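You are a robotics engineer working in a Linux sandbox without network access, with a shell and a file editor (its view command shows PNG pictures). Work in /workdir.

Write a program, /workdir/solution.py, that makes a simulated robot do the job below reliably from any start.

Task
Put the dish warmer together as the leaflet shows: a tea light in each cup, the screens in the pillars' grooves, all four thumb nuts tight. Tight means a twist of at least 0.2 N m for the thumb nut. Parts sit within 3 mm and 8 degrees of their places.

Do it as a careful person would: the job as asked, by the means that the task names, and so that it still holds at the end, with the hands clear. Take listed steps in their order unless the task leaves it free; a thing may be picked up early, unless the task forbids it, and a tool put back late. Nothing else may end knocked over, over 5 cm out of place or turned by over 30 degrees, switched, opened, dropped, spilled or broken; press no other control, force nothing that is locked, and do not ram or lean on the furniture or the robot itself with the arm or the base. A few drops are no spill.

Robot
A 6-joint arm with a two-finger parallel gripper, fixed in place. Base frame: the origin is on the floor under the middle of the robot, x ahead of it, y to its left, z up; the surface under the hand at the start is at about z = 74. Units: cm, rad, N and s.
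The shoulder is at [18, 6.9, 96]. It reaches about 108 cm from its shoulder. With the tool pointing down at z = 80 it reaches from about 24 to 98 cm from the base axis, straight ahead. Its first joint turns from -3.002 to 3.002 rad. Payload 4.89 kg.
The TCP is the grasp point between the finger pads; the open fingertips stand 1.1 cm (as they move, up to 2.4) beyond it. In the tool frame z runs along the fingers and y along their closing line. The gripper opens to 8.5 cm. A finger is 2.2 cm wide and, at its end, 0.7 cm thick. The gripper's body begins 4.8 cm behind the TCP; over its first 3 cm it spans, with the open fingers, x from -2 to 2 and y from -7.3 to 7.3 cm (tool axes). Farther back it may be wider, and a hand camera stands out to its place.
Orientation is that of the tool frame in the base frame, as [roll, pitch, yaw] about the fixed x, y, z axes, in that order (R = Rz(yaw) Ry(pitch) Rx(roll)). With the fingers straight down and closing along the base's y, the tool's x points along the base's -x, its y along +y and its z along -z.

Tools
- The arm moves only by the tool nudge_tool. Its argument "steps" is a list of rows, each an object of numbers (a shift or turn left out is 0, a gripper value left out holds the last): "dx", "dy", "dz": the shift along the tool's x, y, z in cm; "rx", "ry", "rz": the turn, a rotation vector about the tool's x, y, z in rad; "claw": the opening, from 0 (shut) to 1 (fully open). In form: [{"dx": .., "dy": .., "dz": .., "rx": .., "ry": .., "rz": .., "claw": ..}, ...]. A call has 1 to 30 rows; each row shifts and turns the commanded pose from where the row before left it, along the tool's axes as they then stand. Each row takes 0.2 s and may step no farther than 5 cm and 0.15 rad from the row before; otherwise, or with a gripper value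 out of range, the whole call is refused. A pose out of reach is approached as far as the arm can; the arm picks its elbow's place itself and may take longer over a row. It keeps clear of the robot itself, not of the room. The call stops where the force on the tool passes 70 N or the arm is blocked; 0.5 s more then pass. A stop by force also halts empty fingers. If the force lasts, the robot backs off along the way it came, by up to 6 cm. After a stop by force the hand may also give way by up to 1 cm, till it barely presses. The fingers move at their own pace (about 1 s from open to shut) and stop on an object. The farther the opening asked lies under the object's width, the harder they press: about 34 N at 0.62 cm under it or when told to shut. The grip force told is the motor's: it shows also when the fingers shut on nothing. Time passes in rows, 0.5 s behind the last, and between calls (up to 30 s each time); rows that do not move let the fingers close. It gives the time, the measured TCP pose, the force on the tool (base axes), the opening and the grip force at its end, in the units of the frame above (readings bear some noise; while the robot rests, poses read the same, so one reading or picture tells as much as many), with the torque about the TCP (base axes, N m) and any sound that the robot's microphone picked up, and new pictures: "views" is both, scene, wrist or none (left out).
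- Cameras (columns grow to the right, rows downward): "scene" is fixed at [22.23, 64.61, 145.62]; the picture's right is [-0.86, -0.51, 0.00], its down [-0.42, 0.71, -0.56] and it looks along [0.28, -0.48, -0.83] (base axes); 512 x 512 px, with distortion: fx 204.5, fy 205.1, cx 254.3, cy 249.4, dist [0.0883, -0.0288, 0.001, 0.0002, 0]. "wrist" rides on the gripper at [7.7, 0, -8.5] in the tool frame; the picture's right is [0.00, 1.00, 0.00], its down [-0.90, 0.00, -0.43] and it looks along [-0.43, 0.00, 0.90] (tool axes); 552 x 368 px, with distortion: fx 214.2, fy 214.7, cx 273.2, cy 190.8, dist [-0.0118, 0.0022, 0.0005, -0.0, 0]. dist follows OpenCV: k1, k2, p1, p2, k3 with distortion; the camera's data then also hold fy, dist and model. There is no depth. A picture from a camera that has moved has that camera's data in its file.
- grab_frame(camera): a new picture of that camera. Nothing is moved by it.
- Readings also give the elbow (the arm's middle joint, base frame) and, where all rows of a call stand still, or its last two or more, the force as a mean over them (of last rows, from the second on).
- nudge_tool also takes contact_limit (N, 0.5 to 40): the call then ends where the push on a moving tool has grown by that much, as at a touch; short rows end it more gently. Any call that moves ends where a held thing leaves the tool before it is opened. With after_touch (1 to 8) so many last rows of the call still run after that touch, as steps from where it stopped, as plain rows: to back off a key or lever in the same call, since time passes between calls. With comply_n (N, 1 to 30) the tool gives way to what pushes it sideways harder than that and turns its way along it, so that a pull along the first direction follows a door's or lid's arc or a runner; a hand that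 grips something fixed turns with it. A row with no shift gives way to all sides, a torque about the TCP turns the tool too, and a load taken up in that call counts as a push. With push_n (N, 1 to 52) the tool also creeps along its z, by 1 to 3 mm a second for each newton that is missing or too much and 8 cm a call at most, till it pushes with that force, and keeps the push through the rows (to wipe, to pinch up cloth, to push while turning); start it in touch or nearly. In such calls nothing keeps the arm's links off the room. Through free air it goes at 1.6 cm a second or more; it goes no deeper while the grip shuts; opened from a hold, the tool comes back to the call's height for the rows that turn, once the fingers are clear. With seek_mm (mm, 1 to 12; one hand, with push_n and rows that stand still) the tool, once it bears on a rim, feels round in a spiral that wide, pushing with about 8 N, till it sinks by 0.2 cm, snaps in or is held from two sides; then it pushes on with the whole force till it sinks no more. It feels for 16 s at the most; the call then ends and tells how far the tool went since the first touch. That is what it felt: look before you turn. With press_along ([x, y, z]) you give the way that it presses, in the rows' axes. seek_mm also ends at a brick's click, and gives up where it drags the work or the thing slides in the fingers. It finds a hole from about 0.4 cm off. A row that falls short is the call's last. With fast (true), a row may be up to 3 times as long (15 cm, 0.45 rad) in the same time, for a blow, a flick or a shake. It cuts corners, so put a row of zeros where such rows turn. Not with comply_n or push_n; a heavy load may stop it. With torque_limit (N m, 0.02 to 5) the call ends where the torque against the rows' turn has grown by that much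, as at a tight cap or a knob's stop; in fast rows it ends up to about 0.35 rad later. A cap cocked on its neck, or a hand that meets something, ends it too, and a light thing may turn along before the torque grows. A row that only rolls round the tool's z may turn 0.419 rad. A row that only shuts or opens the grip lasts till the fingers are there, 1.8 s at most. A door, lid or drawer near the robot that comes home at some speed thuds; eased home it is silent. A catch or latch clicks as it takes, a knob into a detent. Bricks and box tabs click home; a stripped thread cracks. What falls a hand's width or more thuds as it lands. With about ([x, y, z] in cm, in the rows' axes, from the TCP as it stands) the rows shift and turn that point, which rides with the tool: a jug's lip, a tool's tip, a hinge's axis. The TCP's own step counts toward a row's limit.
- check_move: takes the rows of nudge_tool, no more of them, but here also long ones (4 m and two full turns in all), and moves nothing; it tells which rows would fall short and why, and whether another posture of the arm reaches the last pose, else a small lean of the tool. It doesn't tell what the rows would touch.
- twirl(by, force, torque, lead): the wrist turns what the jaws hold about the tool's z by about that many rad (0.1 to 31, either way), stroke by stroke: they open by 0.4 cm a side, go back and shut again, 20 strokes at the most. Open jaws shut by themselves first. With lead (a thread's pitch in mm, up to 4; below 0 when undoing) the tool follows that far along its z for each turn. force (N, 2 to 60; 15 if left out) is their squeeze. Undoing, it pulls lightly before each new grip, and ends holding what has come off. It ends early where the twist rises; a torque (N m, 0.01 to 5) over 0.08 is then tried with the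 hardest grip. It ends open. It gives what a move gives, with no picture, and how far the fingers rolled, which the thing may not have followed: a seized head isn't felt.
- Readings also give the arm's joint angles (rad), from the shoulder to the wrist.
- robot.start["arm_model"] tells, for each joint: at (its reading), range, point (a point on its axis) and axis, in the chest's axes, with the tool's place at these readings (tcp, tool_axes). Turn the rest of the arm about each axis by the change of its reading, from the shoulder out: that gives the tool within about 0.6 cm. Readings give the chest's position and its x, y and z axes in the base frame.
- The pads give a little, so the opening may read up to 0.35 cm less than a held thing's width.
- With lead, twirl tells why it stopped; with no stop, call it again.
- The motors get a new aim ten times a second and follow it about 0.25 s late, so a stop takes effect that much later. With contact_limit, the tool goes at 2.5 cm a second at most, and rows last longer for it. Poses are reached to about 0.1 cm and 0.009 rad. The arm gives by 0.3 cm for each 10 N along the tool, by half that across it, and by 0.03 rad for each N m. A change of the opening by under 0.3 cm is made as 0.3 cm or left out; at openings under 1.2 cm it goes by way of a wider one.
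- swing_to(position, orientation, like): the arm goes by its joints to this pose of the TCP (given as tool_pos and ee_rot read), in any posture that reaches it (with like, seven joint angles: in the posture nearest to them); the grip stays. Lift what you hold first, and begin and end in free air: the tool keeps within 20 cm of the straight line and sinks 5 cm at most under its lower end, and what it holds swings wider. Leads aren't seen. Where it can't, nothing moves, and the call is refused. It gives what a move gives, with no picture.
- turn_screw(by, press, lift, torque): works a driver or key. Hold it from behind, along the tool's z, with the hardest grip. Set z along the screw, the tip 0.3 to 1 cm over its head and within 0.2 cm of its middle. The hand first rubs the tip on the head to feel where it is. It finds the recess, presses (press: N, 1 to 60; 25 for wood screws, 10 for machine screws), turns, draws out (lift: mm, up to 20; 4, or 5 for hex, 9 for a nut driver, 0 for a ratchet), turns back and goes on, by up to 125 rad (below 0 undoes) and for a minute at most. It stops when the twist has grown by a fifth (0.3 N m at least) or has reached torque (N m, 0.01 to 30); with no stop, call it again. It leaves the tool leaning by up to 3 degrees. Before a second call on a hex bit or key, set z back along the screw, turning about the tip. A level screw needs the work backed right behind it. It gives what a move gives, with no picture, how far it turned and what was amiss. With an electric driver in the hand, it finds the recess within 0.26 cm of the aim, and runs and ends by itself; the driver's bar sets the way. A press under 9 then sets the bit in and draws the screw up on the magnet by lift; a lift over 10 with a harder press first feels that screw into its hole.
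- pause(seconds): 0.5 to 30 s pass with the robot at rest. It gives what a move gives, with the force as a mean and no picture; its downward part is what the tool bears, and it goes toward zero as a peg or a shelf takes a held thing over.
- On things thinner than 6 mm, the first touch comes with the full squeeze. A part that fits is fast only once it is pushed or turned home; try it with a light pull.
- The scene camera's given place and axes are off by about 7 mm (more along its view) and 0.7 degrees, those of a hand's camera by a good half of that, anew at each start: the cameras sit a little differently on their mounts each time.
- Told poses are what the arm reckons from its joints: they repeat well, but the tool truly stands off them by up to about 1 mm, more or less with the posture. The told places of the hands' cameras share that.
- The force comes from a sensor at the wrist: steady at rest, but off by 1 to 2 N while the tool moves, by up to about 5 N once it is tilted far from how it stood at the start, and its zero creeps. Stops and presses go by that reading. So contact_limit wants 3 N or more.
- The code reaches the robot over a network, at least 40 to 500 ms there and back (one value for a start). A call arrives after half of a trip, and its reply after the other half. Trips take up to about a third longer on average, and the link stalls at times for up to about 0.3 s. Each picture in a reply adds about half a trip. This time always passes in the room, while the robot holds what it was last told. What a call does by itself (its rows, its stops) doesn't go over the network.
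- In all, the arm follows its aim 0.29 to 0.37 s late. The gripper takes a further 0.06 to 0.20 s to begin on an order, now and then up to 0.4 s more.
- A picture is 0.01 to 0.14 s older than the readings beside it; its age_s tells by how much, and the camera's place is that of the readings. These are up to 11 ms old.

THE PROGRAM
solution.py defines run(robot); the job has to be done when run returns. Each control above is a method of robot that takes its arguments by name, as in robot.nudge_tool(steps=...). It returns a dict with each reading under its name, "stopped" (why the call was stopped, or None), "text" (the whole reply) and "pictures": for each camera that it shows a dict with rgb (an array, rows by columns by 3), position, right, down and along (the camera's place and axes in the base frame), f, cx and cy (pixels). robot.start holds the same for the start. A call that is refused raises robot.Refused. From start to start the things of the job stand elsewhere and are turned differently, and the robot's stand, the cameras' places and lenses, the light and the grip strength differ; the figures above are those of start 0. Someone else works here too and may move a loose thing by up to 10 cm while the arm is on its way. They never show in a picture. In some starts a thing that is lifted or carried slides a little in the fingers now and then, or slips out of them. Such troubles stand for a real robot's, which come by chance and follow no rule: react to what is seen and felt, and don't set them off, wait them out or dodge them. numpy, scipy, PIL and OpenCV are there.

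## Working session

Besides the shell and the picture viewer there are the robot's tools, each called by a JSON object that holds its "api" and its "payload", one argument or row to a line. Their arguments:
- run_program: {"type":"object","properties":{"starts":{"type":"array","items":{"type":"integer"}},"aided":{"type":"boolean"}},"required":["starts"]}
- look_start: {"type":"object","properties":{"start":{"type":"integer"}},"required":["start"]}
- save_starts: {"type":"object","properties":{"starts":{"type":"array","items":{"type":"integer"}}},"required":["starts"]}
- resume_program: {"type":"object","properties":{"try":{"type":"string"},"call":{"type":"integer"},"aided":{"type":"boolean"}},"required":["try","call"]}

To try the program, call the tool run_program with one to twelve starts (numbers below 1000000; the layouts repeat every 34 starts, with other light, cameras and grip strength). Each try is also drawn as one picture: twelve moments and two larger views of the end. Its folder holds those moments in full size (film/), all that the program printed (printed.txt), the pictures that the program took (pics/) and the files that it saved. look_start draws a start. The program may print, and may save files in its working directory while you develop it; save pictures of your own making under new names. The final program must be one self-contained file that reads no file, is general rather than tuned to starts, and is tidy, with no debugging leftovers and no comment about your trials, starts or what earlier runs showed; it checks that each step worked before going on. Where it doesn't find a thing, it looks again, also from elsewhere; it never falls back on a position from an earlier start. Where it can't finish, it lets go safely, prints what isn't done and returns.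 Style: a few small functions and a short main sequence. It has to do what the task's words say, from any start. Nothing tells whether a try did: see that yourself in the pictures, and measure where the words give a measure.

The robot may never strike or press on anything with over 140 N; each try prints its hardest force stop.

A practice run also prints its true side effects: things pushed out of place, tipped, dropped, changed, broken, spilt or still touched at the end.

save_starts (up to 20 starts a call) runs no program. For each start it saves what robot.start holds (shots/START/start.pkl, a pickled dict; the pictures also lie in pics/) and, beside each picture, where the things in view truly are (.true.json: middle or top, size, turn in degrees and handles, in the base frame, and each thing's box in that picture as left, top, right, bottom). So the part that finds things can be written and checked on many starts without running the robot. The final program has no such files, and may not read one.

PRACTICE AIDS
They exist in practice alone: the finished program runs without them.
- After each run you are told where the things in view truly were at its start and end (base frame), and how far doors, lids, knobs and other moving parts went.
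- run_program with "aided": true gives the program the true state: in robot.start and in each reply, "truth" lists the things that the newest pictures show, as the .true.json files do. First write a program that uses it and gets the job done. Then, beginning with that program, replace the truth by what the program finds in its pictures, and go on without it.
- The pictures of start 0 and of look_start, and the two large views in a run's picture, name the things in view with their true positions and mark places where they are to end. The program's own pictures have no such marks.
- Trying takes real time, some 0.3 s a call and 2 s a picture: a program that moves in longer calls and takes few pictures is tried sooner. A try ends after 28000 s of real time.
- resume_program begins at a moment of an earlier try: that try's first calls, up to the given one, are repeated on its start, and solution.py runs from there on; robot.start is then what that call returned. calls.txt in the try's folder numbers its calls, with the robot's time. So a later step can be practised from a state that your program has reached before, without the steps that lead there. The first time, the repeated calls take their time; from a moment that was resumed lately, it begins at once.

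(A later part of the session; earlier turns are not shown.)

```bash
cd /workdir && cat dev/src/a_geom.py dev/src/b_arm.py dev/src/c_parts.py
```

```text
"""Puts the dish warmer together: cups, tea lights, pillars, screens, grate and thumb nuts.

Lengths are in cm and angles in rad. A pose is a 4 x 4 matrix in the robot's base frame. The origin
of a part is the middle of its underside (of a pillar: the middle of the bore), with z up.
"""
import copy
import itertools
import math

import cv2
import numpy as np
from scipy.spatial.transform import Rotation

TABLE = 74.0
UP = np.array([0.0, 0.0, 1.0])
SIGNS = list(itertools.product((1, -1), repeat=2))


class Trouble(Exception):
    """A step did not work out; the message tells what was seen or felt."""


# ---------------------------------------------------------------- poses

def pose(place=(0, 0, 0), turn=(0, 0, 0)):
    matrix = np.eye(4)
    matrix[:3, :3] = cv2.Rodrigues(np.array(turn, float))[0]
    matrix[:3, 3] = place
    return matrix


def upright(x, y, z, yaw=0.0):
    return pose((x, y, z), (0, 0, yaw))


def shifted(frame, by):
    return pose(by) @ frame


def raised(frame, by):
    return shifted(frame, by * UP)


def inverse(frame):
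    return np.linalg.inv(frame)


def carry(frame, points):
    return np.asarray(points) @ frame[:3, :3].T + frame[:3, 3]


def turn_of(frame):
    return Rotation.from_matrix(frame[:3, :3]).as_rotvec()


def yaw_of(frame):
    return math.atan2(frame[1, 0], frame[0, 0])


def wrap(angle, period=2 * math.pi):
    return (angle + period / 2) % period - period / 2


def heading(yaw):
    return np.array([math.cos(yaw), math.sin(yaw), 0.0])


def apart(a, b):
    """Level distance between two poses."""
    return math.dist(a[:2, 3], b[:2, 3])


def hand_pose(place, yaw, lean=(0, 0, 0)):
    """The tool pointing down with its camera facing along yaw, the fingertips swung out by lean."""
    return pose(place, np.cross(lean, UP)) @ pose(turn=yaw * UP) @ np.diag([-1.0, 1, -1, 1])


def yaw_and_lean(tool):
    out = tool[:3, 2] * (1, 1, 0)
    lean = out / np.sinc(math.acos(np.clip(-tool[2, 2], -1, 1)) / math.pi)
    level = pose(turn=np.cross(UP, lean)) @ tool
    return math.atan2(-level[1, 0], -level[0, 0]), lean


# ---------------------------------------------------------------- the arm

SHOULDER = np.array([6.0, 0.0, 96.0])
SIDE_OFFSET, WRIST_LINK, HAND_LENGTH, STRETCH = 13.4, 10.04, 24.18, 81.7
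FULL_OPENING = 8.5


def azimuth(place):
    return math.atan2(place[1] - SHOULDER[1], place[0] - SHOULDER[0])


def posture(tool):
    """First and last joint angle, the reach left over, and the middles of the wrist's housings."""
    wrist = tool[:3, 3] - HAND_LENGTH * tool[:3, 2]
    first = azimuth(wrist) - math.asin(min(1, SIDE_OFFSET / math.dist(wrist[:2], SHOULDER[:2])))
    side = heading(first + math.pi / 2)
    link = np.cross(tool[:3, 2], side)
    link /= np.linalg.norm(link)
    knuckle = wrist - WRIST_LINK * link
    forearm = knuckle - SIDE_OFFSET * side
    last = math.atan2(-link @ tool[:3, 1], -link @ tool[:3, 0])
    return first, -last, STRETCH - math.dist(forearm, SHOULDER), np.array([wrist, knuckle, forearm])


def reachable(*tools, spare=0.6):
    return all(abs(last) < 2.95 and spare < left < 58 for _, last, left, _ in map(posture, tools))


def straight_way(start, goal, step=4.5):
    """Poses from start to goal, turning the way that the last joint's range allows."""
    (yaw, lean), (end_yaw, end_lean) = yaw_and_lean(start), yaw_and_lean(goal)
    (first, last), (end_first, end_last) = posture(start)[:2], posture(goal)[:2]
    swing = end_first - first - end_last + last
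    swing += wrap(end_yaw - yaw - swing)
    shift = goal[:3, 3] - start[:3, 3]
    count = math.ceil(max(np.linalg.norm(shift) / step, 0.5,
                          math.hypot(swing, 1.3 * np.linalg.norm(end_lean - lean)) / 0.135))
    return [hand_pose(start[:3, 3] + s * shift, yaw + s * swing, lean + s * (end_lean - lean))
            for s in np.linspace(0, 1, count + 1)]


def tip_depth(opening):
    """How far the fingertips stand beyond the TCP."""
    return float(np.interp(opening, (2.7, 3.8, 4.8, 6.5, 7.5, 8.5), (2.42, 2.3, 2.14, 1.8, 1.5, 1.11)))


def hand_boxes(opening):
    """Boxes round the fingers, their links, the body and the camera, in the tool frame."""
    half, tip = opening / 2, tip_depth(opening)
    finger = [((-1.1, half, tip - 3.9), (1.1, half + 0.9, tip)),
              ((-1.4, half + 0.3, tip - 4.5), (1.4, half + 1.5, tip - 0.9)),
              ((-1.9, half, -5.5), (1.9, min(half + 4.0, 7.3), tip - 3.6))]
    mirrored = [((lo[0], -hi[1], lo[2]), (hi[0], -lo[1], hi[2])) for lo, hi in finger]
    body = [((-2, -7.3, -9), (2, 7.3, -4.8)), ((-6, -4, -22), (4, 4, -7)), ((4, -2.3, -12), (10.3, 2.3, -7.2))]
    return np.array(finger + mirrored + body)


def lowest(tool, boxes):
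    """The height of the lowest corner of boxes in the tool frame."""
    return tool[2, 3] + (boxes * tool[2, :3]).min(1).sum(1).min()


def clearance(tool, boxes, cloud):
    """How far the hand's boxes and the wrist stay from a cloud of points; below 0 out of reach."""
    if not reachable(tool):
        return -1.0
    local = carry(inverse(tool), cloud)
    local = local[(abs(local) < abs(boxes).max((0, 1)) + 3).all(1), None]
    outside = np.maximum(np.maximum(boxes[:, 0] - local, local - boxes[:, 1]), 0)
    wrist = np.linalg.norm(cloud[cloud[:, 2] > TABLE + 3, None] - posture(tool)[3], axis=2)
    return min(np.linalg.norm(outside, axis=2).min(initial=3), wrist.min(initial=10) - 7)


class Arm:
    """Moves the tool to absolute poses. The robot takes steps from its last aim and does not tell
    that aim, so it is estimated from the readings."""

    def __init__(self, robot):
        self.robot = robot
        self.read(robot.start)
        self.lose_aim()

    def read(self, reply):
        self.reply = reply
        self.tool = pose(reply["tool_pos"], Rotation.from_euler("xyz", reply["ee_rot"]).as_rotvec())
        self.opening = reply["gripper_width"]
        return reply

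    def lose_aim(self):
        self.aim, self.doubt = self.tool.copy(), np.diag([0.06] * 3 + [0.004] * 3) ** 2

    def track_aim(self, goal):
        """One Kalman step: a wrong idea of the aim's turn shows as a miss that grows with the way."""
        spread = np.eye(6)
        spread[:3, 3:] = np.cross(goal[:3, 3] - self.aim[:3, 3], np.eye(3))
        doubt = spread @ self.doubt @ spread.T + np.diag([0.003] * 3 + [0.0001] * 3) ** 2
        miss = np.r_[self.tool[:3, 3] - goal[:3, 3], turn_of(self.tool @ inverse(goal))]
        if np.linalg.norm(miss[:3]) > 0.7 or np.linalg.norm(miss[3:]) > 0.03:
            return self.lose_aim()
        gain = doubt @ np.linalg.inv(doubt + np.diag([0.04] * 3 + [0.003] * 3) ** 2)
        fix = gain @ miss
        self.aim, self.doubt = pose(turn=fix[3:]) @ goal, doubt - gain @ doubt
        self.aim[:3, 3] = goal[:3, 3] + fix[:3]

    def move(self, goal, opening=None, step=4.5, look=False, touch=None):
        """Goes straight to goal. With touch (N) it stops at a contact, and tells whether it did."""
        way = straight_way(self.aim, goal, step)
        way += [way[-1]] * (2 if look else 0)
        for i in range(0, len(way) - 1, 30):
            leg = way[i:i + 31]
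            rows = [dict(zip(("dx", "dy", "dz", "rx", "ry", "rz"), map(float, [*d[:3, 3], *turn_of(d)])))
                    for d in (inverse(a) @ b for a, b in zip(leg, leg[1:]))]
            if opening is not None:
                rows[0]["claw"] = float(np.clip(opening / FULL_OPENING, 0, 1))
            options = {"contact_limit": touch} if touch else {}
            if look and i + 31 >= len(way):
                options["views"] = "wrist"
            if self.read(self.robot.nudge_tool(steps=rows, **options))["stopped"]:
                return self.stopped(goal, touch)
        if touch:
            self.aim = goal.copy()
        else:
            self.track_aim(goal)
        return False

    def stopped(self, goal, touch):
        why = self.reply["stopped"]
        if not touch or "as much as was asked" not in why:
            self.lose_aim()
            raise Trouble(why)
        line = goal[:3, 3] - self.aim[:3, 3]
        line /= np.linalg.norm(line)
        self.aim = shifted(self.aim, line * (line @ (self.tool[:3, 3] - self.aim[:3, 3])))
        self.doubt[:3, :3] += np.outer(line, line) * 0.1 ** 2
        return True

    def dial(self, goal, tolerance):
        """Goes to goal until its turn is met; the arm ignores small turns, so it swings away first."""
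        for _ in range(8):
            self.move(goal)
            if np.linalg.norm(turn_of(self.tool @ inverse(goal)) * (0.5, 0.5, 1)) < tolerance:
                return
            self.move(goal @ pose(turn=(0, 0, 0.04)))
        self.move(goal)

    def fingers(self, opening, look=False):
        row = {"claw": float(np.clip(opening / FULL_OPENING, 0, 1))}
        self.read(self.robot.nudge_tool(steps=[row, {"dz": 0.0}], **({"views": "wrist"} if look else {})))

# ---------------------------------------------------------------- the parts

PLATE_TOP, RING_HEIGHT, ROD_TOP, CUP_FLOOR, PILLAR_HEIGHT, RAIL = 1.2, 0.5, 9.1, 0.5, 6.2, 0.5
RINGS = (-6.8, 0.0, 6.8)
RODS = [(11.5 * sx, 5.5 * sy) for sx, sy in SIGNS]
BARS = (-6.8, -2.27, 2.27, 6.8)
ALL_ROUND, LENGTHWISE, CROSSWISE = np.arange(24) * math.pi / 12, (0, math.pi), (math.pi / 2, -math.pi / 2)


def circle(radius, x=0.0, y=0.0):
    angles = np.linspace(0, 2 * math.pi, int(12 + 10 * radius), endpoint=False)
    return (x, y) + radius / math.cos(angles[1] / 2) * np.c_[np.cos(angles), np.sin(angles)]


def oblong(half_x, half_y, x=0.0, y=0.0):
    return (x, y) + np.array([(-1, -1), (1, -1), (1, 1), (-1, 1)]) * (half_x, half_y)


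def spread(start, end, count):
    return np.linspace(start, end, 2 * max(1, round(count)) + 1)[1::2]


def prism(outline, low, high, spacing=0.4, posts=3, creases=True):
    """Samples of a prism's edges, posts of them on each upright one. A row holds the point, the
    tangent, the normals of the two faces, and whether the edge shows when both faces do."""
    ends = np.roll(outline, -1, axis=0)
    ways = np.array([heading(math.atan2(y, x)) for x, y in ends - outline])
    outs, rows = np.cross(ways, UP), []
    for start, end, way, out, before in zip(outline, ends, ways, outs, np.roll(outs, 1, axis=0)):
        for point in spread(start, end, max(math.dist(start, end) / spacing, 3 * (len(outline) == 4))):
            rows += [[*point, high, *way, *UP, *out, creases], [*point, low, *way, *-UP, *out, creases]]
        rows += [[*start, z, *UP, *before, *out, creases and before @ out < 0.5] for z in spread(low, high, posts)]
    return np.array(rows, float)


def rim(outline, z, facing=1):
    """Samples of a hole's edge in a face that looks up (1) or down (-1)."""
    rows = prism(outline, z, z)
    rows = rows[rows[:, 8] == facing]
    rows[:, 9:12] = rows[:, 6:9]
    return rows


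def plate_edges():
    """The plate's bevelled top edge, trusted only from well inside, where it hides its own shadow."""
    rows = prism(oblong(13.5, 7.5), 0, PLATE_TOP - 0.13, creases=False)
    rows[:, 11] = 0.24
    return rows[rows[:, 8] == 1]


def screen_edges():
    """A screen's edges. From steeply above only its bright top counts, and the ends of that fourfold."""
    rows = prism(oblong(10.4, 0.15), 0, 4.6, 0.5, 14, False)
    rows[:, [8, 11]] -= 0.5 * (rows[:, [8, 11]] == 0)
    return np.vstack([rows, *[rows[(rows[:, 8] == 1) & (abs(rows[:, 9]) > 0.5)]] * 3])


def block(outline, low, high):
    return [(*outline.min(0), low), (*outline.max(0), high)]


def round_blocks(radius, high):
    return [block(oblong(radius * math.cos(a), radius * math.sin(a)), 0, high) for a in (0.4, 0.8, 1.2)]


class Kind:
    """One sort of part.

    edges and blocks are its shape, and period is the turn about z that leaves it the same. It is
    taken as found where the share sure of its edges shows. A pinch is (x, y, the height of the
    fingertips, the hand's yaw, width); it is carried by its pinches and may be dragged by its handles.
    """

    def __init__(self, name, edges, blocks, count=0, colour=None, period=0.0, sure=0.6, pinches=(), handles=()):
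        self.name, self.count, self.colour, self.period, self.sure = name, count, colour, period, sure
        self.edges, self.blocks, self.pinches, self.handles = np.vstack(edges), np.array(blocks, float), pinches, handles
        self.points = np.unique(np.vstack([self.edges[:, :3], *self.blocks]), axis=0)
        self.middle = (self.points.min(0) + self.points.max(0)) / 2
        self.size = np.ptp(self.points, axis=0)
        self.large = bool(self.size.max() > 10)


def disc(name, radius, height, holes, tips, **more):
    return Kind(name, [prism(circle(radius), 0, height), *holes], round_blocks(radius, height),
                pinches=[(0, 0, tips, yaw, 2 * radius) for yaw in ALL_ROUND], **more)


PILLAR_OUTLINE = np.array([(-1, -1), (1.7, -1), (1.7, -0.23), (1, -0.23), (1, 0.23), (1.7, 0.23), (1.7, 1), (-1, 1)])
GRATE_PRISMS = ([(oblong(13.5, 1.4, y=y), 0, RAIL) for y in (-5.5, 5.5)]
                + [(oblong(0.44, 6.5, x=x), RAIL, 2.3) for x in BARS])
LEAFLET_PRISMS = [(oblong(14 - z / 2.4, 21.5, x=14 + z / 2.4), z, z + 1.5) for z in np.arange(0, 26, 1.5)]

BASE = Kind("base", [plate_edges()] + [prism(circle(0.35, *rod), PLATE_TOP, ROD_TOP, 1, 10, False) for rod in RODS],
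            [block(oblong(13.3, 7.3), 0, 1.0)], 1, "dark", math.pi, 0.62,
            handles=[(0, 0, PLATE_TOP + 0.7, yaw, 4.72) for yaw in LENGTHWISE])
CUP = disc("cup", 2.36, 1.5, [rim(circle(2.0), 1.5)], count=3, colour="teal", sure=0.6, tips=0.65)
TEA = disc("tea light", 1.9, 1.8, [], count=3, colour="pale", sure=0.8, tips=0.7)
NUT = disc("thumb nut", 1.32, 1.5, [rim(circle(0.42), 1.5), rim(circle(0.42), 0, -1)],
           count=4, colour="brass", sure=0.75, tips=0.4)
PILLAR = Kind("pillar", [prism(PILLAR_OUTLINE, 0, PILLAR_HEIGHT, 0.3, 4),
                         rim(circle(0.44), PILLAR_HEIGHT), rim(circle(0.44), 0, -1)],
              [block(oblong(1, 1), 0, PILLAR_HEIGHT)]
              + [block(oblong(0.35, 0.385, 1.35, y), 0, PILLAR_HEIGHT) for y in (-0.615, 0.615)],
              4, "pale", 2 * math.pi, 0.65,
              [(0, 0, 3.3, yaw, 2.0) for yaw in LENGTHWISE] + [(0.35, 0, 3.3, yaw, 2.7) for yaw in CROSSWISE])
SCREEN = Kind("screen", [screen_edges()], [block(oblong(10.4, 0.15), 0, 4.6)],
              2, "copper", math.pi, 0.75, [(-1.2 * math.cos(yaw), 0, 3.2, yaw, 0.3) for yaw in LENGTHWISE])
GRATE = Kind("grate", [prism(*part, 0.6, 1, False) for part in GRATE_PRISMS] + [rim(circle(0.47, *rod), RAIL) for rod in RODS],
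             [block(*part) for part in GRATE_PRISMS], 1, "red", math.pi, 0.68,
             [(0, 0, 1.0, yaw, 5.5) for yaw in CROSSWISE],
             [(x, y, 1.0, yaw, 1.0) for x in BARS[::3] for y in (-2.5, 0, 2.5) for yaw in CROSSWISE]
             + [(*rod, 0.12, yaw, 2.8) for rod in RODS for yaw in LENGTHWISE])
RACK = Kind("rack", [prism(oblong(6, 3.8), 0, 2.4)], [block(oblong(6, 3.8), 0, 0.6)])
LEAFLET = Kind("leaflet", [prism(*part, 1.5, 1) for part in LEAFLET_PRISMS], [block(*part) for part in LEAFLET_PRISMS[2::4]])
KINDS = (BASE, GRATE, SCREEN, CUP, NUT, TEA, PILLAR)


class Rest:
    """One way in which a part can lie on the table: its pose there, the heights at which it shows
    its colour, the turns at which to look for it, and the finer turns to try round each of those."""

    def __init__(self, kind, turn=(0, 0, 0), levels=(1.0,), lift=0.0):
        points = carry(pose(turn=turn), kind.points)
        self.pose = pose((lift - points[:, 2].min()) * UP, turn)
        self.levels = lift + np.ptp(points[:, 2]) * np.array(levels)
        period = kind.period if abs(self.pose[2, 2]) > 0.5 else 2 * math.pi
        self.yaws, self.turns = [0.0], np.arange(0, period + 0.01, 0.2)
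        if np.ptp(points[:, :2], axis=0).max() > 5.5:
            self.yaws = np.arange(0, math.pi, 0.08)
            self.turns = (np.arange(0, period, math.pi)[:, None] + np.linspace(-0.09, 0.09, 7)).ravel()


STANDING = {BASE: Rest(BASE, levels=(0.1,)), CUP: Rest(CUP, levels=(0.7,)), TEA: Rest(TEA), PILLAR: Rest(PILLAR),
            SCREEN: Rest(SCREEN, levels=(0.3, 0.6, 0.9), lift=0.6), GRATE: Rest(GRATE, levels=(0.3,)), NUT: Rest(NUT)}


class Thing:
    """One part and where it is believed to be. Its riders sit on it, each at its seat, and move with it."""

    def __init__(self, kind, at):
        self.kind, self.seat, self.held, self.riders = kind, None, False, []
        self.pose = at

    @property
    def pose(self):
        return self._pose

    @pose.setter
    def pose(self, at):
        self._pose = at
        for rider in self.riders:
            rider.pose = at @ rider.seat

    @property
    def middle(self):
        return carry(self.pose, self.kind.middle)

    @property
    def points(self):
        return carry(self.pose, self.kind.points)

    @property
    def floor(self):
        return self.points[:, 2].min()

    def gap(self, points):
        """How far the points lie outside the thing's bounds, seen from above."""
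        level = np.array(points, float)
        level[..., 2] = self.middle[2]
        outside = abs(carry(inverse(self.pose), level) - self.kind.middle) - self.kind.size / 2
        return np.linalg.norm(np.maximum(outside, 0), axis=-1)
```

```bash
cd /workdir && cat dev/src/d_view.py dev/src/e_find.py
```

```text
# ---------------------------------------------------------------- pictures

def ramp(value, zero, one):
    return np.clip((value - zero) / (one - zero), 0, 1)


def sample(image, pixels):
    flat = np.asarray(pixels, np.float32).reshape(-1, pixels.shape[-2], 2)
    found = cv2.remap(image, flat, None, cv2.INTER_LINEAR)
    return found.reshape(pixels.shape[:-1] + image.shape[2:])


def colour_masks(log, clear):
    """How well each pixel matches each colour, judged against the pale blue of the table."""
    def shades(image):
        return image[..., 0] - image[..., 2], image[..., 1] - image[..., ::2].mean(-1), image.mean(-1)
    warm, green, light = shades(log)
    blue = (clear > 0) & (abs(warm + 0.3) < 0.24) & (abs(green - 0.03) < 0.1)
    table = np.median(log[blue], axis=0) if blue.sum() > 500 else np.median(log[clear > 0], axis=0) + (-0.1, 0, 0.1)
    warm, green, light = shades(log - table)
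    return {"table": ramp(abs(warm), 0.17, 0.1) * ramp(abs(green), 0.12, 0.07),
            "teal": ramp(warm, 0.05, -0.15) * ramp(green, 0.08, 0.18),
            "pale": ramp(warm, 0.07, 0.16) * ramp(warm, 0.8, 0.6) * ramp(light, -0.5, -0.25),
            "brass": ramp(warm, 0.45, 0.8) * ramp(green, -0.05, 0.08),
            "copper": ramp(warm, 0.7, 1.1) * ramp(green, -0.35, -0.2),
            "red": ramp(warm, 0.7, 1.1) * ramp(green, -0.2, -0.35),
            "dark": ramp(light, -0.3, -0.6) * ramp(warm, 0.12, 0.22) * ramp(warm, 1.0, 0.8)}


def edge_field(log):
    """The strength of the edge at each pixel, as a vector at twice the angle of its normal."""
    slope = (cv2.Sobel(log, cv2.CV_32F, 1, 0) + 1j * cv2.Sobel(log, cv2.CV_32F, 0, 1)) / 8
    doubled = (slope * slope).mean(2)
    doubled /= abs(doubled) + 0.03 ** 2
    return np.dstack([doubled.real, doubled.imag]).astype(np.float32)


class View:
    """A picture of the wrist camera. mount is the camera's true pose relative to the told one."""

    def __init__(self, picture, tool, opening, mount):
        self.picture, self.tool = picture, tool
        self.told = pose(picture["position"])
        self.told[:3, :3] = Rotation.from_matrix(np.c_[picture["right"], picture["down"], picture["along"]]).as_matrix()
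        self.camera = self.told @ mount
        rgb = picture["rgb"].astype(np.float32)
        self.light = (rgb / 255) ** 2.2
        self.clear = np.zeros(rgb.shape[:2], np.float32)
        self.clear[3:-3, 3:-3] = 1
        for box in hand_boxes(opening)[:7]:
            corners = self.project(carry(tool, list(itertools.product(*box.T))))
            cv2.fillConvexPoly(self.clear, cv2.convexHull(corners.round().astype(np.int32)), 0)
        log = np.log(cv2.GaussianBlur(rgb, (0, 0), 0.8) + 6)
        self.masks, self.field = colour_masks(log, self.clear), edge_field(log)

    def only(self, colour):
        """This picture with all other colours blacked out."""
        view = copy.copy(self)
        view.light = self.light * self.masks[colour][..., None].astype(np.float32)
        view.field = edge_field(np.sqrt(view.light))
        return view

    def project(self, points, camera=None):
        local = carry(inverse(self.camera if camera is None else camera), points)
        x, y = (local[..., i] / np.maximum(local[..., 2], 0.01) for i in (0, 1))
        k1, k2, p1, p2, k3 = self.picture["dist"]
        r = np.minimum(x * x + y * y, 4)
        radial = 1 + r * (k1 + r * (k2 + r * k3))
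        bent = np.stack([x * radial + 2 * p1 * x * y + p2 * (r + 2 * x * x),
                         y * radial + 2 * p2 * x * y + p1 * (r + 2 * y * y)], -1)
        return bent * (self.picture["f"], self.picture["fy"]) + (self.picture["cx"] - 0.5, self.picture["cy"] - 0.5)

    def hidden(self, points, things):
        """Which points lie behind a block of one of the things."""
        covered = np.zeros(len(points), bool)
        for thing in things:
            to_part = inverse(thing.pose)
            start = carry(to_part, points)[:, None]
            ray = carry(to_part, self.camera[:3, 3]) - start + 1e-9
            low, high = ((thing.kind.blocks[:, i] + inset - start) / ray for i, inset in ((0, 0.04), (1, -0.04)))
            enter, leave = np.minimum(low, high).max(2), np.maximum(low, high).min(2)
            covered |= ((enter < leave) & (leave > 0) & (enter < 1)).any(1)
        return covered

    def outline(self, thing):
        """Points on the edges that face the camera, each with a second point a little along its edge.
        Edges at the thing's foot are lost in the shadow there."""
        edges = thing.kind.edges
        eye = carry(inverse(thing.pose), self.camera[:3, 3]) - edges[:, :3]
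        first, second = ((eye * edges[:, i:i + 3]).sum(1) > 0 for i in (6, 9))
        edges = edges[(first != second) | (first & second & (edges[:, 12] > 0))]
        pairs = carry(thing.pose, np.stack([edges[:, :3], edges[:, :3] + 0.01 * edges[:, 3:6]], 1))
        return pairs[thing.held | (pairs[:, 0, 2] > thing.floor + 0.15)]

    def edges(self, thing, others=()):
        """The edge samples of the thing and its riders in this picture: points, their normals in
        the picture, and the share of them that nothing else covers."""
        pairs = np.vstack([self.outline(thing), *(self.outline(rider)[::3] for rider in thing.riders)])
        pairs = pairs[~self.hidden(pairs[:, 0], [thing, *thing.riders])]
        points, pixels = pairs[:, 0], self.project(pairs)
        tangents = pixels[:, 1] - pixels[:, 0]
        normals = tangents[:, ::-1] * (1, -1) / (np.linalg.norm(tangents, axis=1, keepdims=True) + 1e-9)
        shown = (sample(self.clear, pixels[:, 0]) > 0.9) & ~self.hidden(points, others)
        return points[shown], normals[shown], shown.mean()

    def nearest_edges(self, pixels, normals, reach):
        """For each pixel, how far along its normal the likeliest edge lies, and that edge's contrast."""
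        steps = np.arange(-reach - 1, reach + 1.01, 0.25)
        lines = pixels[:, None] + steps[:, None] * normals[:, None]
        along = (normals[:, ::-1] * (1, -1))[:, None]
        profile = sum(sample(self.light, lines + k * along) for k in (-1, 0, 1)) / 3
        profile = cv2.GaussianBlur(profile, (5, 1), 1.2)
        slope = np.linalg.norm(profile[:, 4:] - profile[:, :-4], axis=2)
        contrast = (slope / (np.linalg.norm(profile[:, 2:-2], axis=2) + 0.03))[:, 1:-1]
        before, here, after = slope[:, :-2], slope[:, 1:-1], slope[:, 2:]
        contrast = contrast * ((here >= after) & (here > before))
        offsets = steps[3:-3] + 0.125 * (after - before) / np.maximum(2 * here - before - after, 1e-6)
        best = np.arange(len(pixels)), np.argmax(contrast * np.exp(-(steps[3:-3] / reach) ** 2), axis=1)
        return np.clip(offsets[best], -reach, reach), contrast[best]


def nudged(frame, change):
    """The motion that shifts and turns by change, in the axes of frame."""
    return frame @ pose(change[:3], change[3:]) @ inverse(frame)


def fit(thing, views, frame, doubt, others=(), mount_doubt=(0,) * 6, reaches=(3, 2, 1.5)):
    """Moves the thing so that its edges lie on those in the pictures. doubt is how far it may shift
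    and turn in the axes of frame. With mount_doubt the camera's mount is corrected too."""
    doubt = np.r_[doubt, mount_doubt]
    probes = np.diag(doubt)[doubt > 0] * 1e-3
    start, cameras, total = thing.pose, [view.camera for view in views], np.zeros(len(probes))
    for reach in reaches:
        found = []
        for view in views:
            points, normals, _ = view.edges(thing, others)
            if len(points):
                pixels = view.project(points)
                moves = [view.project(carry(nudged(frame, p[:6]), points), view.camera @ pose(p[6:9], p[9:])) - pixels
                         for p in probes]
                found.append(np.c_[(*view.nearest_edges(pixels, normals, reach), (moves * normals).sum(2).T * 1e3)])
        if not found:
            return
        found = np.vstack(found)
        offsets, contrast, slopes = found[:, 0], found[:, 1], found[:, 2:]
        step = np.zeros(len(probes))
        for width in np.geomspace(reach, 0.5, 6):
            weights = ramp(contrast, 0.03, 0.2) / (1 + ((offsets - slopes @ step) / width) ** 2) ** 2 / 0.5 ** 2
            step = np.linalg.solve(slopes.T * weights @ slopes + np.eye(len(step)), slopes.T * weights @ offsets - total)
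        total += step
        change = total @ probes * 1e3
        thing.pose = nudged(frame, change[:6]) @ start
        for view, camera in zip(views, cameras):
            view.camera = camera @ pose(change[6:9], change[9:])


# ---------------------------------------------------------------- finding parts in a picture

CELL = 0.3


def footprint(thing):
    """The thing's outline from above, as a picture centred on its middle."""
    half = int(np.linalg.norm(thing.kind.size) / 2 / CELL) + 5
    shape = np.zeros((2 * half + 1,) * 2, np.uint8)
    for box in thing.kind.blocks:
        corners = (carry(thing.pose, list(itertools.product(*box.T))) - thing.middle)[:, :2] / CELL + half
        cv2.fillConvexPoly(shape, cv2.convexHull(corners.round().astype(np.int32)), 1)
    return shape


def guesses(view, kind, rest, centre, span):
    """Poses within span of centre at which the picture has the kind's colour in the kind's outline,
    each with how well it does, the best first."""
    steps = np.arange(-span - kind.size.max() / 2, span + kind.size.max() / 2, CELL)
    cells = np.dstack([*np.meshgrid(centre[0] + steps, centre[1] + steps), np.zeros((len(steps),) * 2)])
    levels = [view.project(cells + (TABLE + z) * UP) for z in rest.levels]
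    clear = np.min([sample(view.clear, pixels) for pixels in levels], axis=0)
    colour = np.min([sample(view.masks[kind.colour], pixels) for pixels in levels], axis=0) * clear
    if colour.sum() < 10:
        return []
    things, scores = [Thing(kind, upright(0, 0, TABLE, yaw) @ rest.pose) for yaw in rest.yaws], []
    for thing in things:
        inside = footprint(thing)
        around = cv2.dilate(inside, np.ones((7, 7))) - cv2.dilate(inside, np.ones((3, 3)))
        within, without = (cv2.filter2D(colour, -1, part / part.sum(), borderType=0)
                           / np.maximum(cv2.filter2D(clear, -1, part / part.sum(), borderType=0), 0.6)
                           for part in (inside, around))
        scores.append(within - without)
    score, which = np.max(scores, axis=0), np.argmax(scores, axis=0)
    peaks = np.argwhere((score > 0.2) & (score == cv2.dilate(score, np.ones((9, 9)))))
    peaks = sorted(map(tuple, peaks), key=lambda peak: -score[peak])[:2 * kind.count + 4]
    return [(shifted(things[which[peak]].pose, (cells[peak] - things[which[peak]].middle) * (1, 1, 0)), score[peak])
            for peak in peaks]


def level_shifts(thing, view, span):
    """A grid of shifts up to span, about a pixel apart."""
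    step = np.linalg.norm(thing.middle - view.camera[:3, 3]) / view.picture["f"] * 1.3
    steps = np.linspace(-span, span, 2 * math.ceil(span / step) + 1)
    return np.array(list(itertools.product(steps, steps, [0])))


def sweep(thing, view, shifts, turns=(0,), others=()):
    """Moves the thing by the one of shifts and the one of turns at which most edges agree."""
    start, frame, best = thing.pose, pose(thing.middle), (-1, thing.pose)
    for turn in turns:
        thing.pose = nudged(frame, (0, 0, 0, 0, 0, turn)) @ start
        points, normals, _ = view.edges(thing, others)
        if len(points):
            points, normals = (rows[::len(points) // 200 + 1] for rows in (points, normals))
            doubled = np.c_[normals[:, 0] ** 2 - normals[:, 1] ** 2, 2 * normals.prod(1)]
            scores = (sample(view.field, view.project(points + shifts[:, None])) * doubled).sum(2).mean(1)
            best = max(best, (scores.max(), shifted(thing.pose, shifts[scores.argmax()])), key=lambda b: b[0])
    thing.pose = best[1]


def support(thing, view, others=()):
    """The share of the thing's visible edges that the picture bears out, and the share visible."""
    points, normals, shown = view.edges(thing, others)
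    if len(points) < 8:
        return 0.0, 0.0
    pixels = view.project(points)
    offsets, contrast = view.nearest_edges(pixels, normals, 1.5)
    field = sample(view.field, pixels)
    aligned = np.cos(np.arctan2(field[:, 1], field[:, 0]) - 2 * np.arctan2(normals[:, 1], normals[:, 0]))
    return (ramp(contrast, 0.03, 0.1) * ramp(abs(offsets), 1.3, 0.7) * ramp(aligned, 0.3, 0.7)).mean(), shown


def on_table(thing, view, others=()):
    """The share of table among what the picture shows round the thing."""
    inside = footprint(thing)
    around = cv2.dilate(inside, np.ones((11, 11))) - cv2.dilate(inside, np.ones((9, 9)))
    cells = (np.argwhere(around)[:, ::-1] - len(inside) // 2) * CELL + thing.middle[:2]
    cells = np.c_[cells, np.full(len(cells), TABLE)]
    pixels = view.project(cells)
    shown = sample(view.clear, pixels) * ~view.hidden(cells, [thing, *others])
    return sample(view.masks["table"], pixels) @ shown / (shown.sum() + 1)


def settle(thing, view, span, turns, others=()):
    """Finds the exact place of a thing that lies about where it is believed to be."""
    sweep(thing, view, level_shifts(thing, view, span), turns, others)
    fit(thing, [view], pose(thing.middle), (0.5, 0.5, 0, 0, 0, 0.1 * (len(turns) > 1)), others, reaches=(2, 1.5, 1.5))
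    return support(thing, view, others)
```

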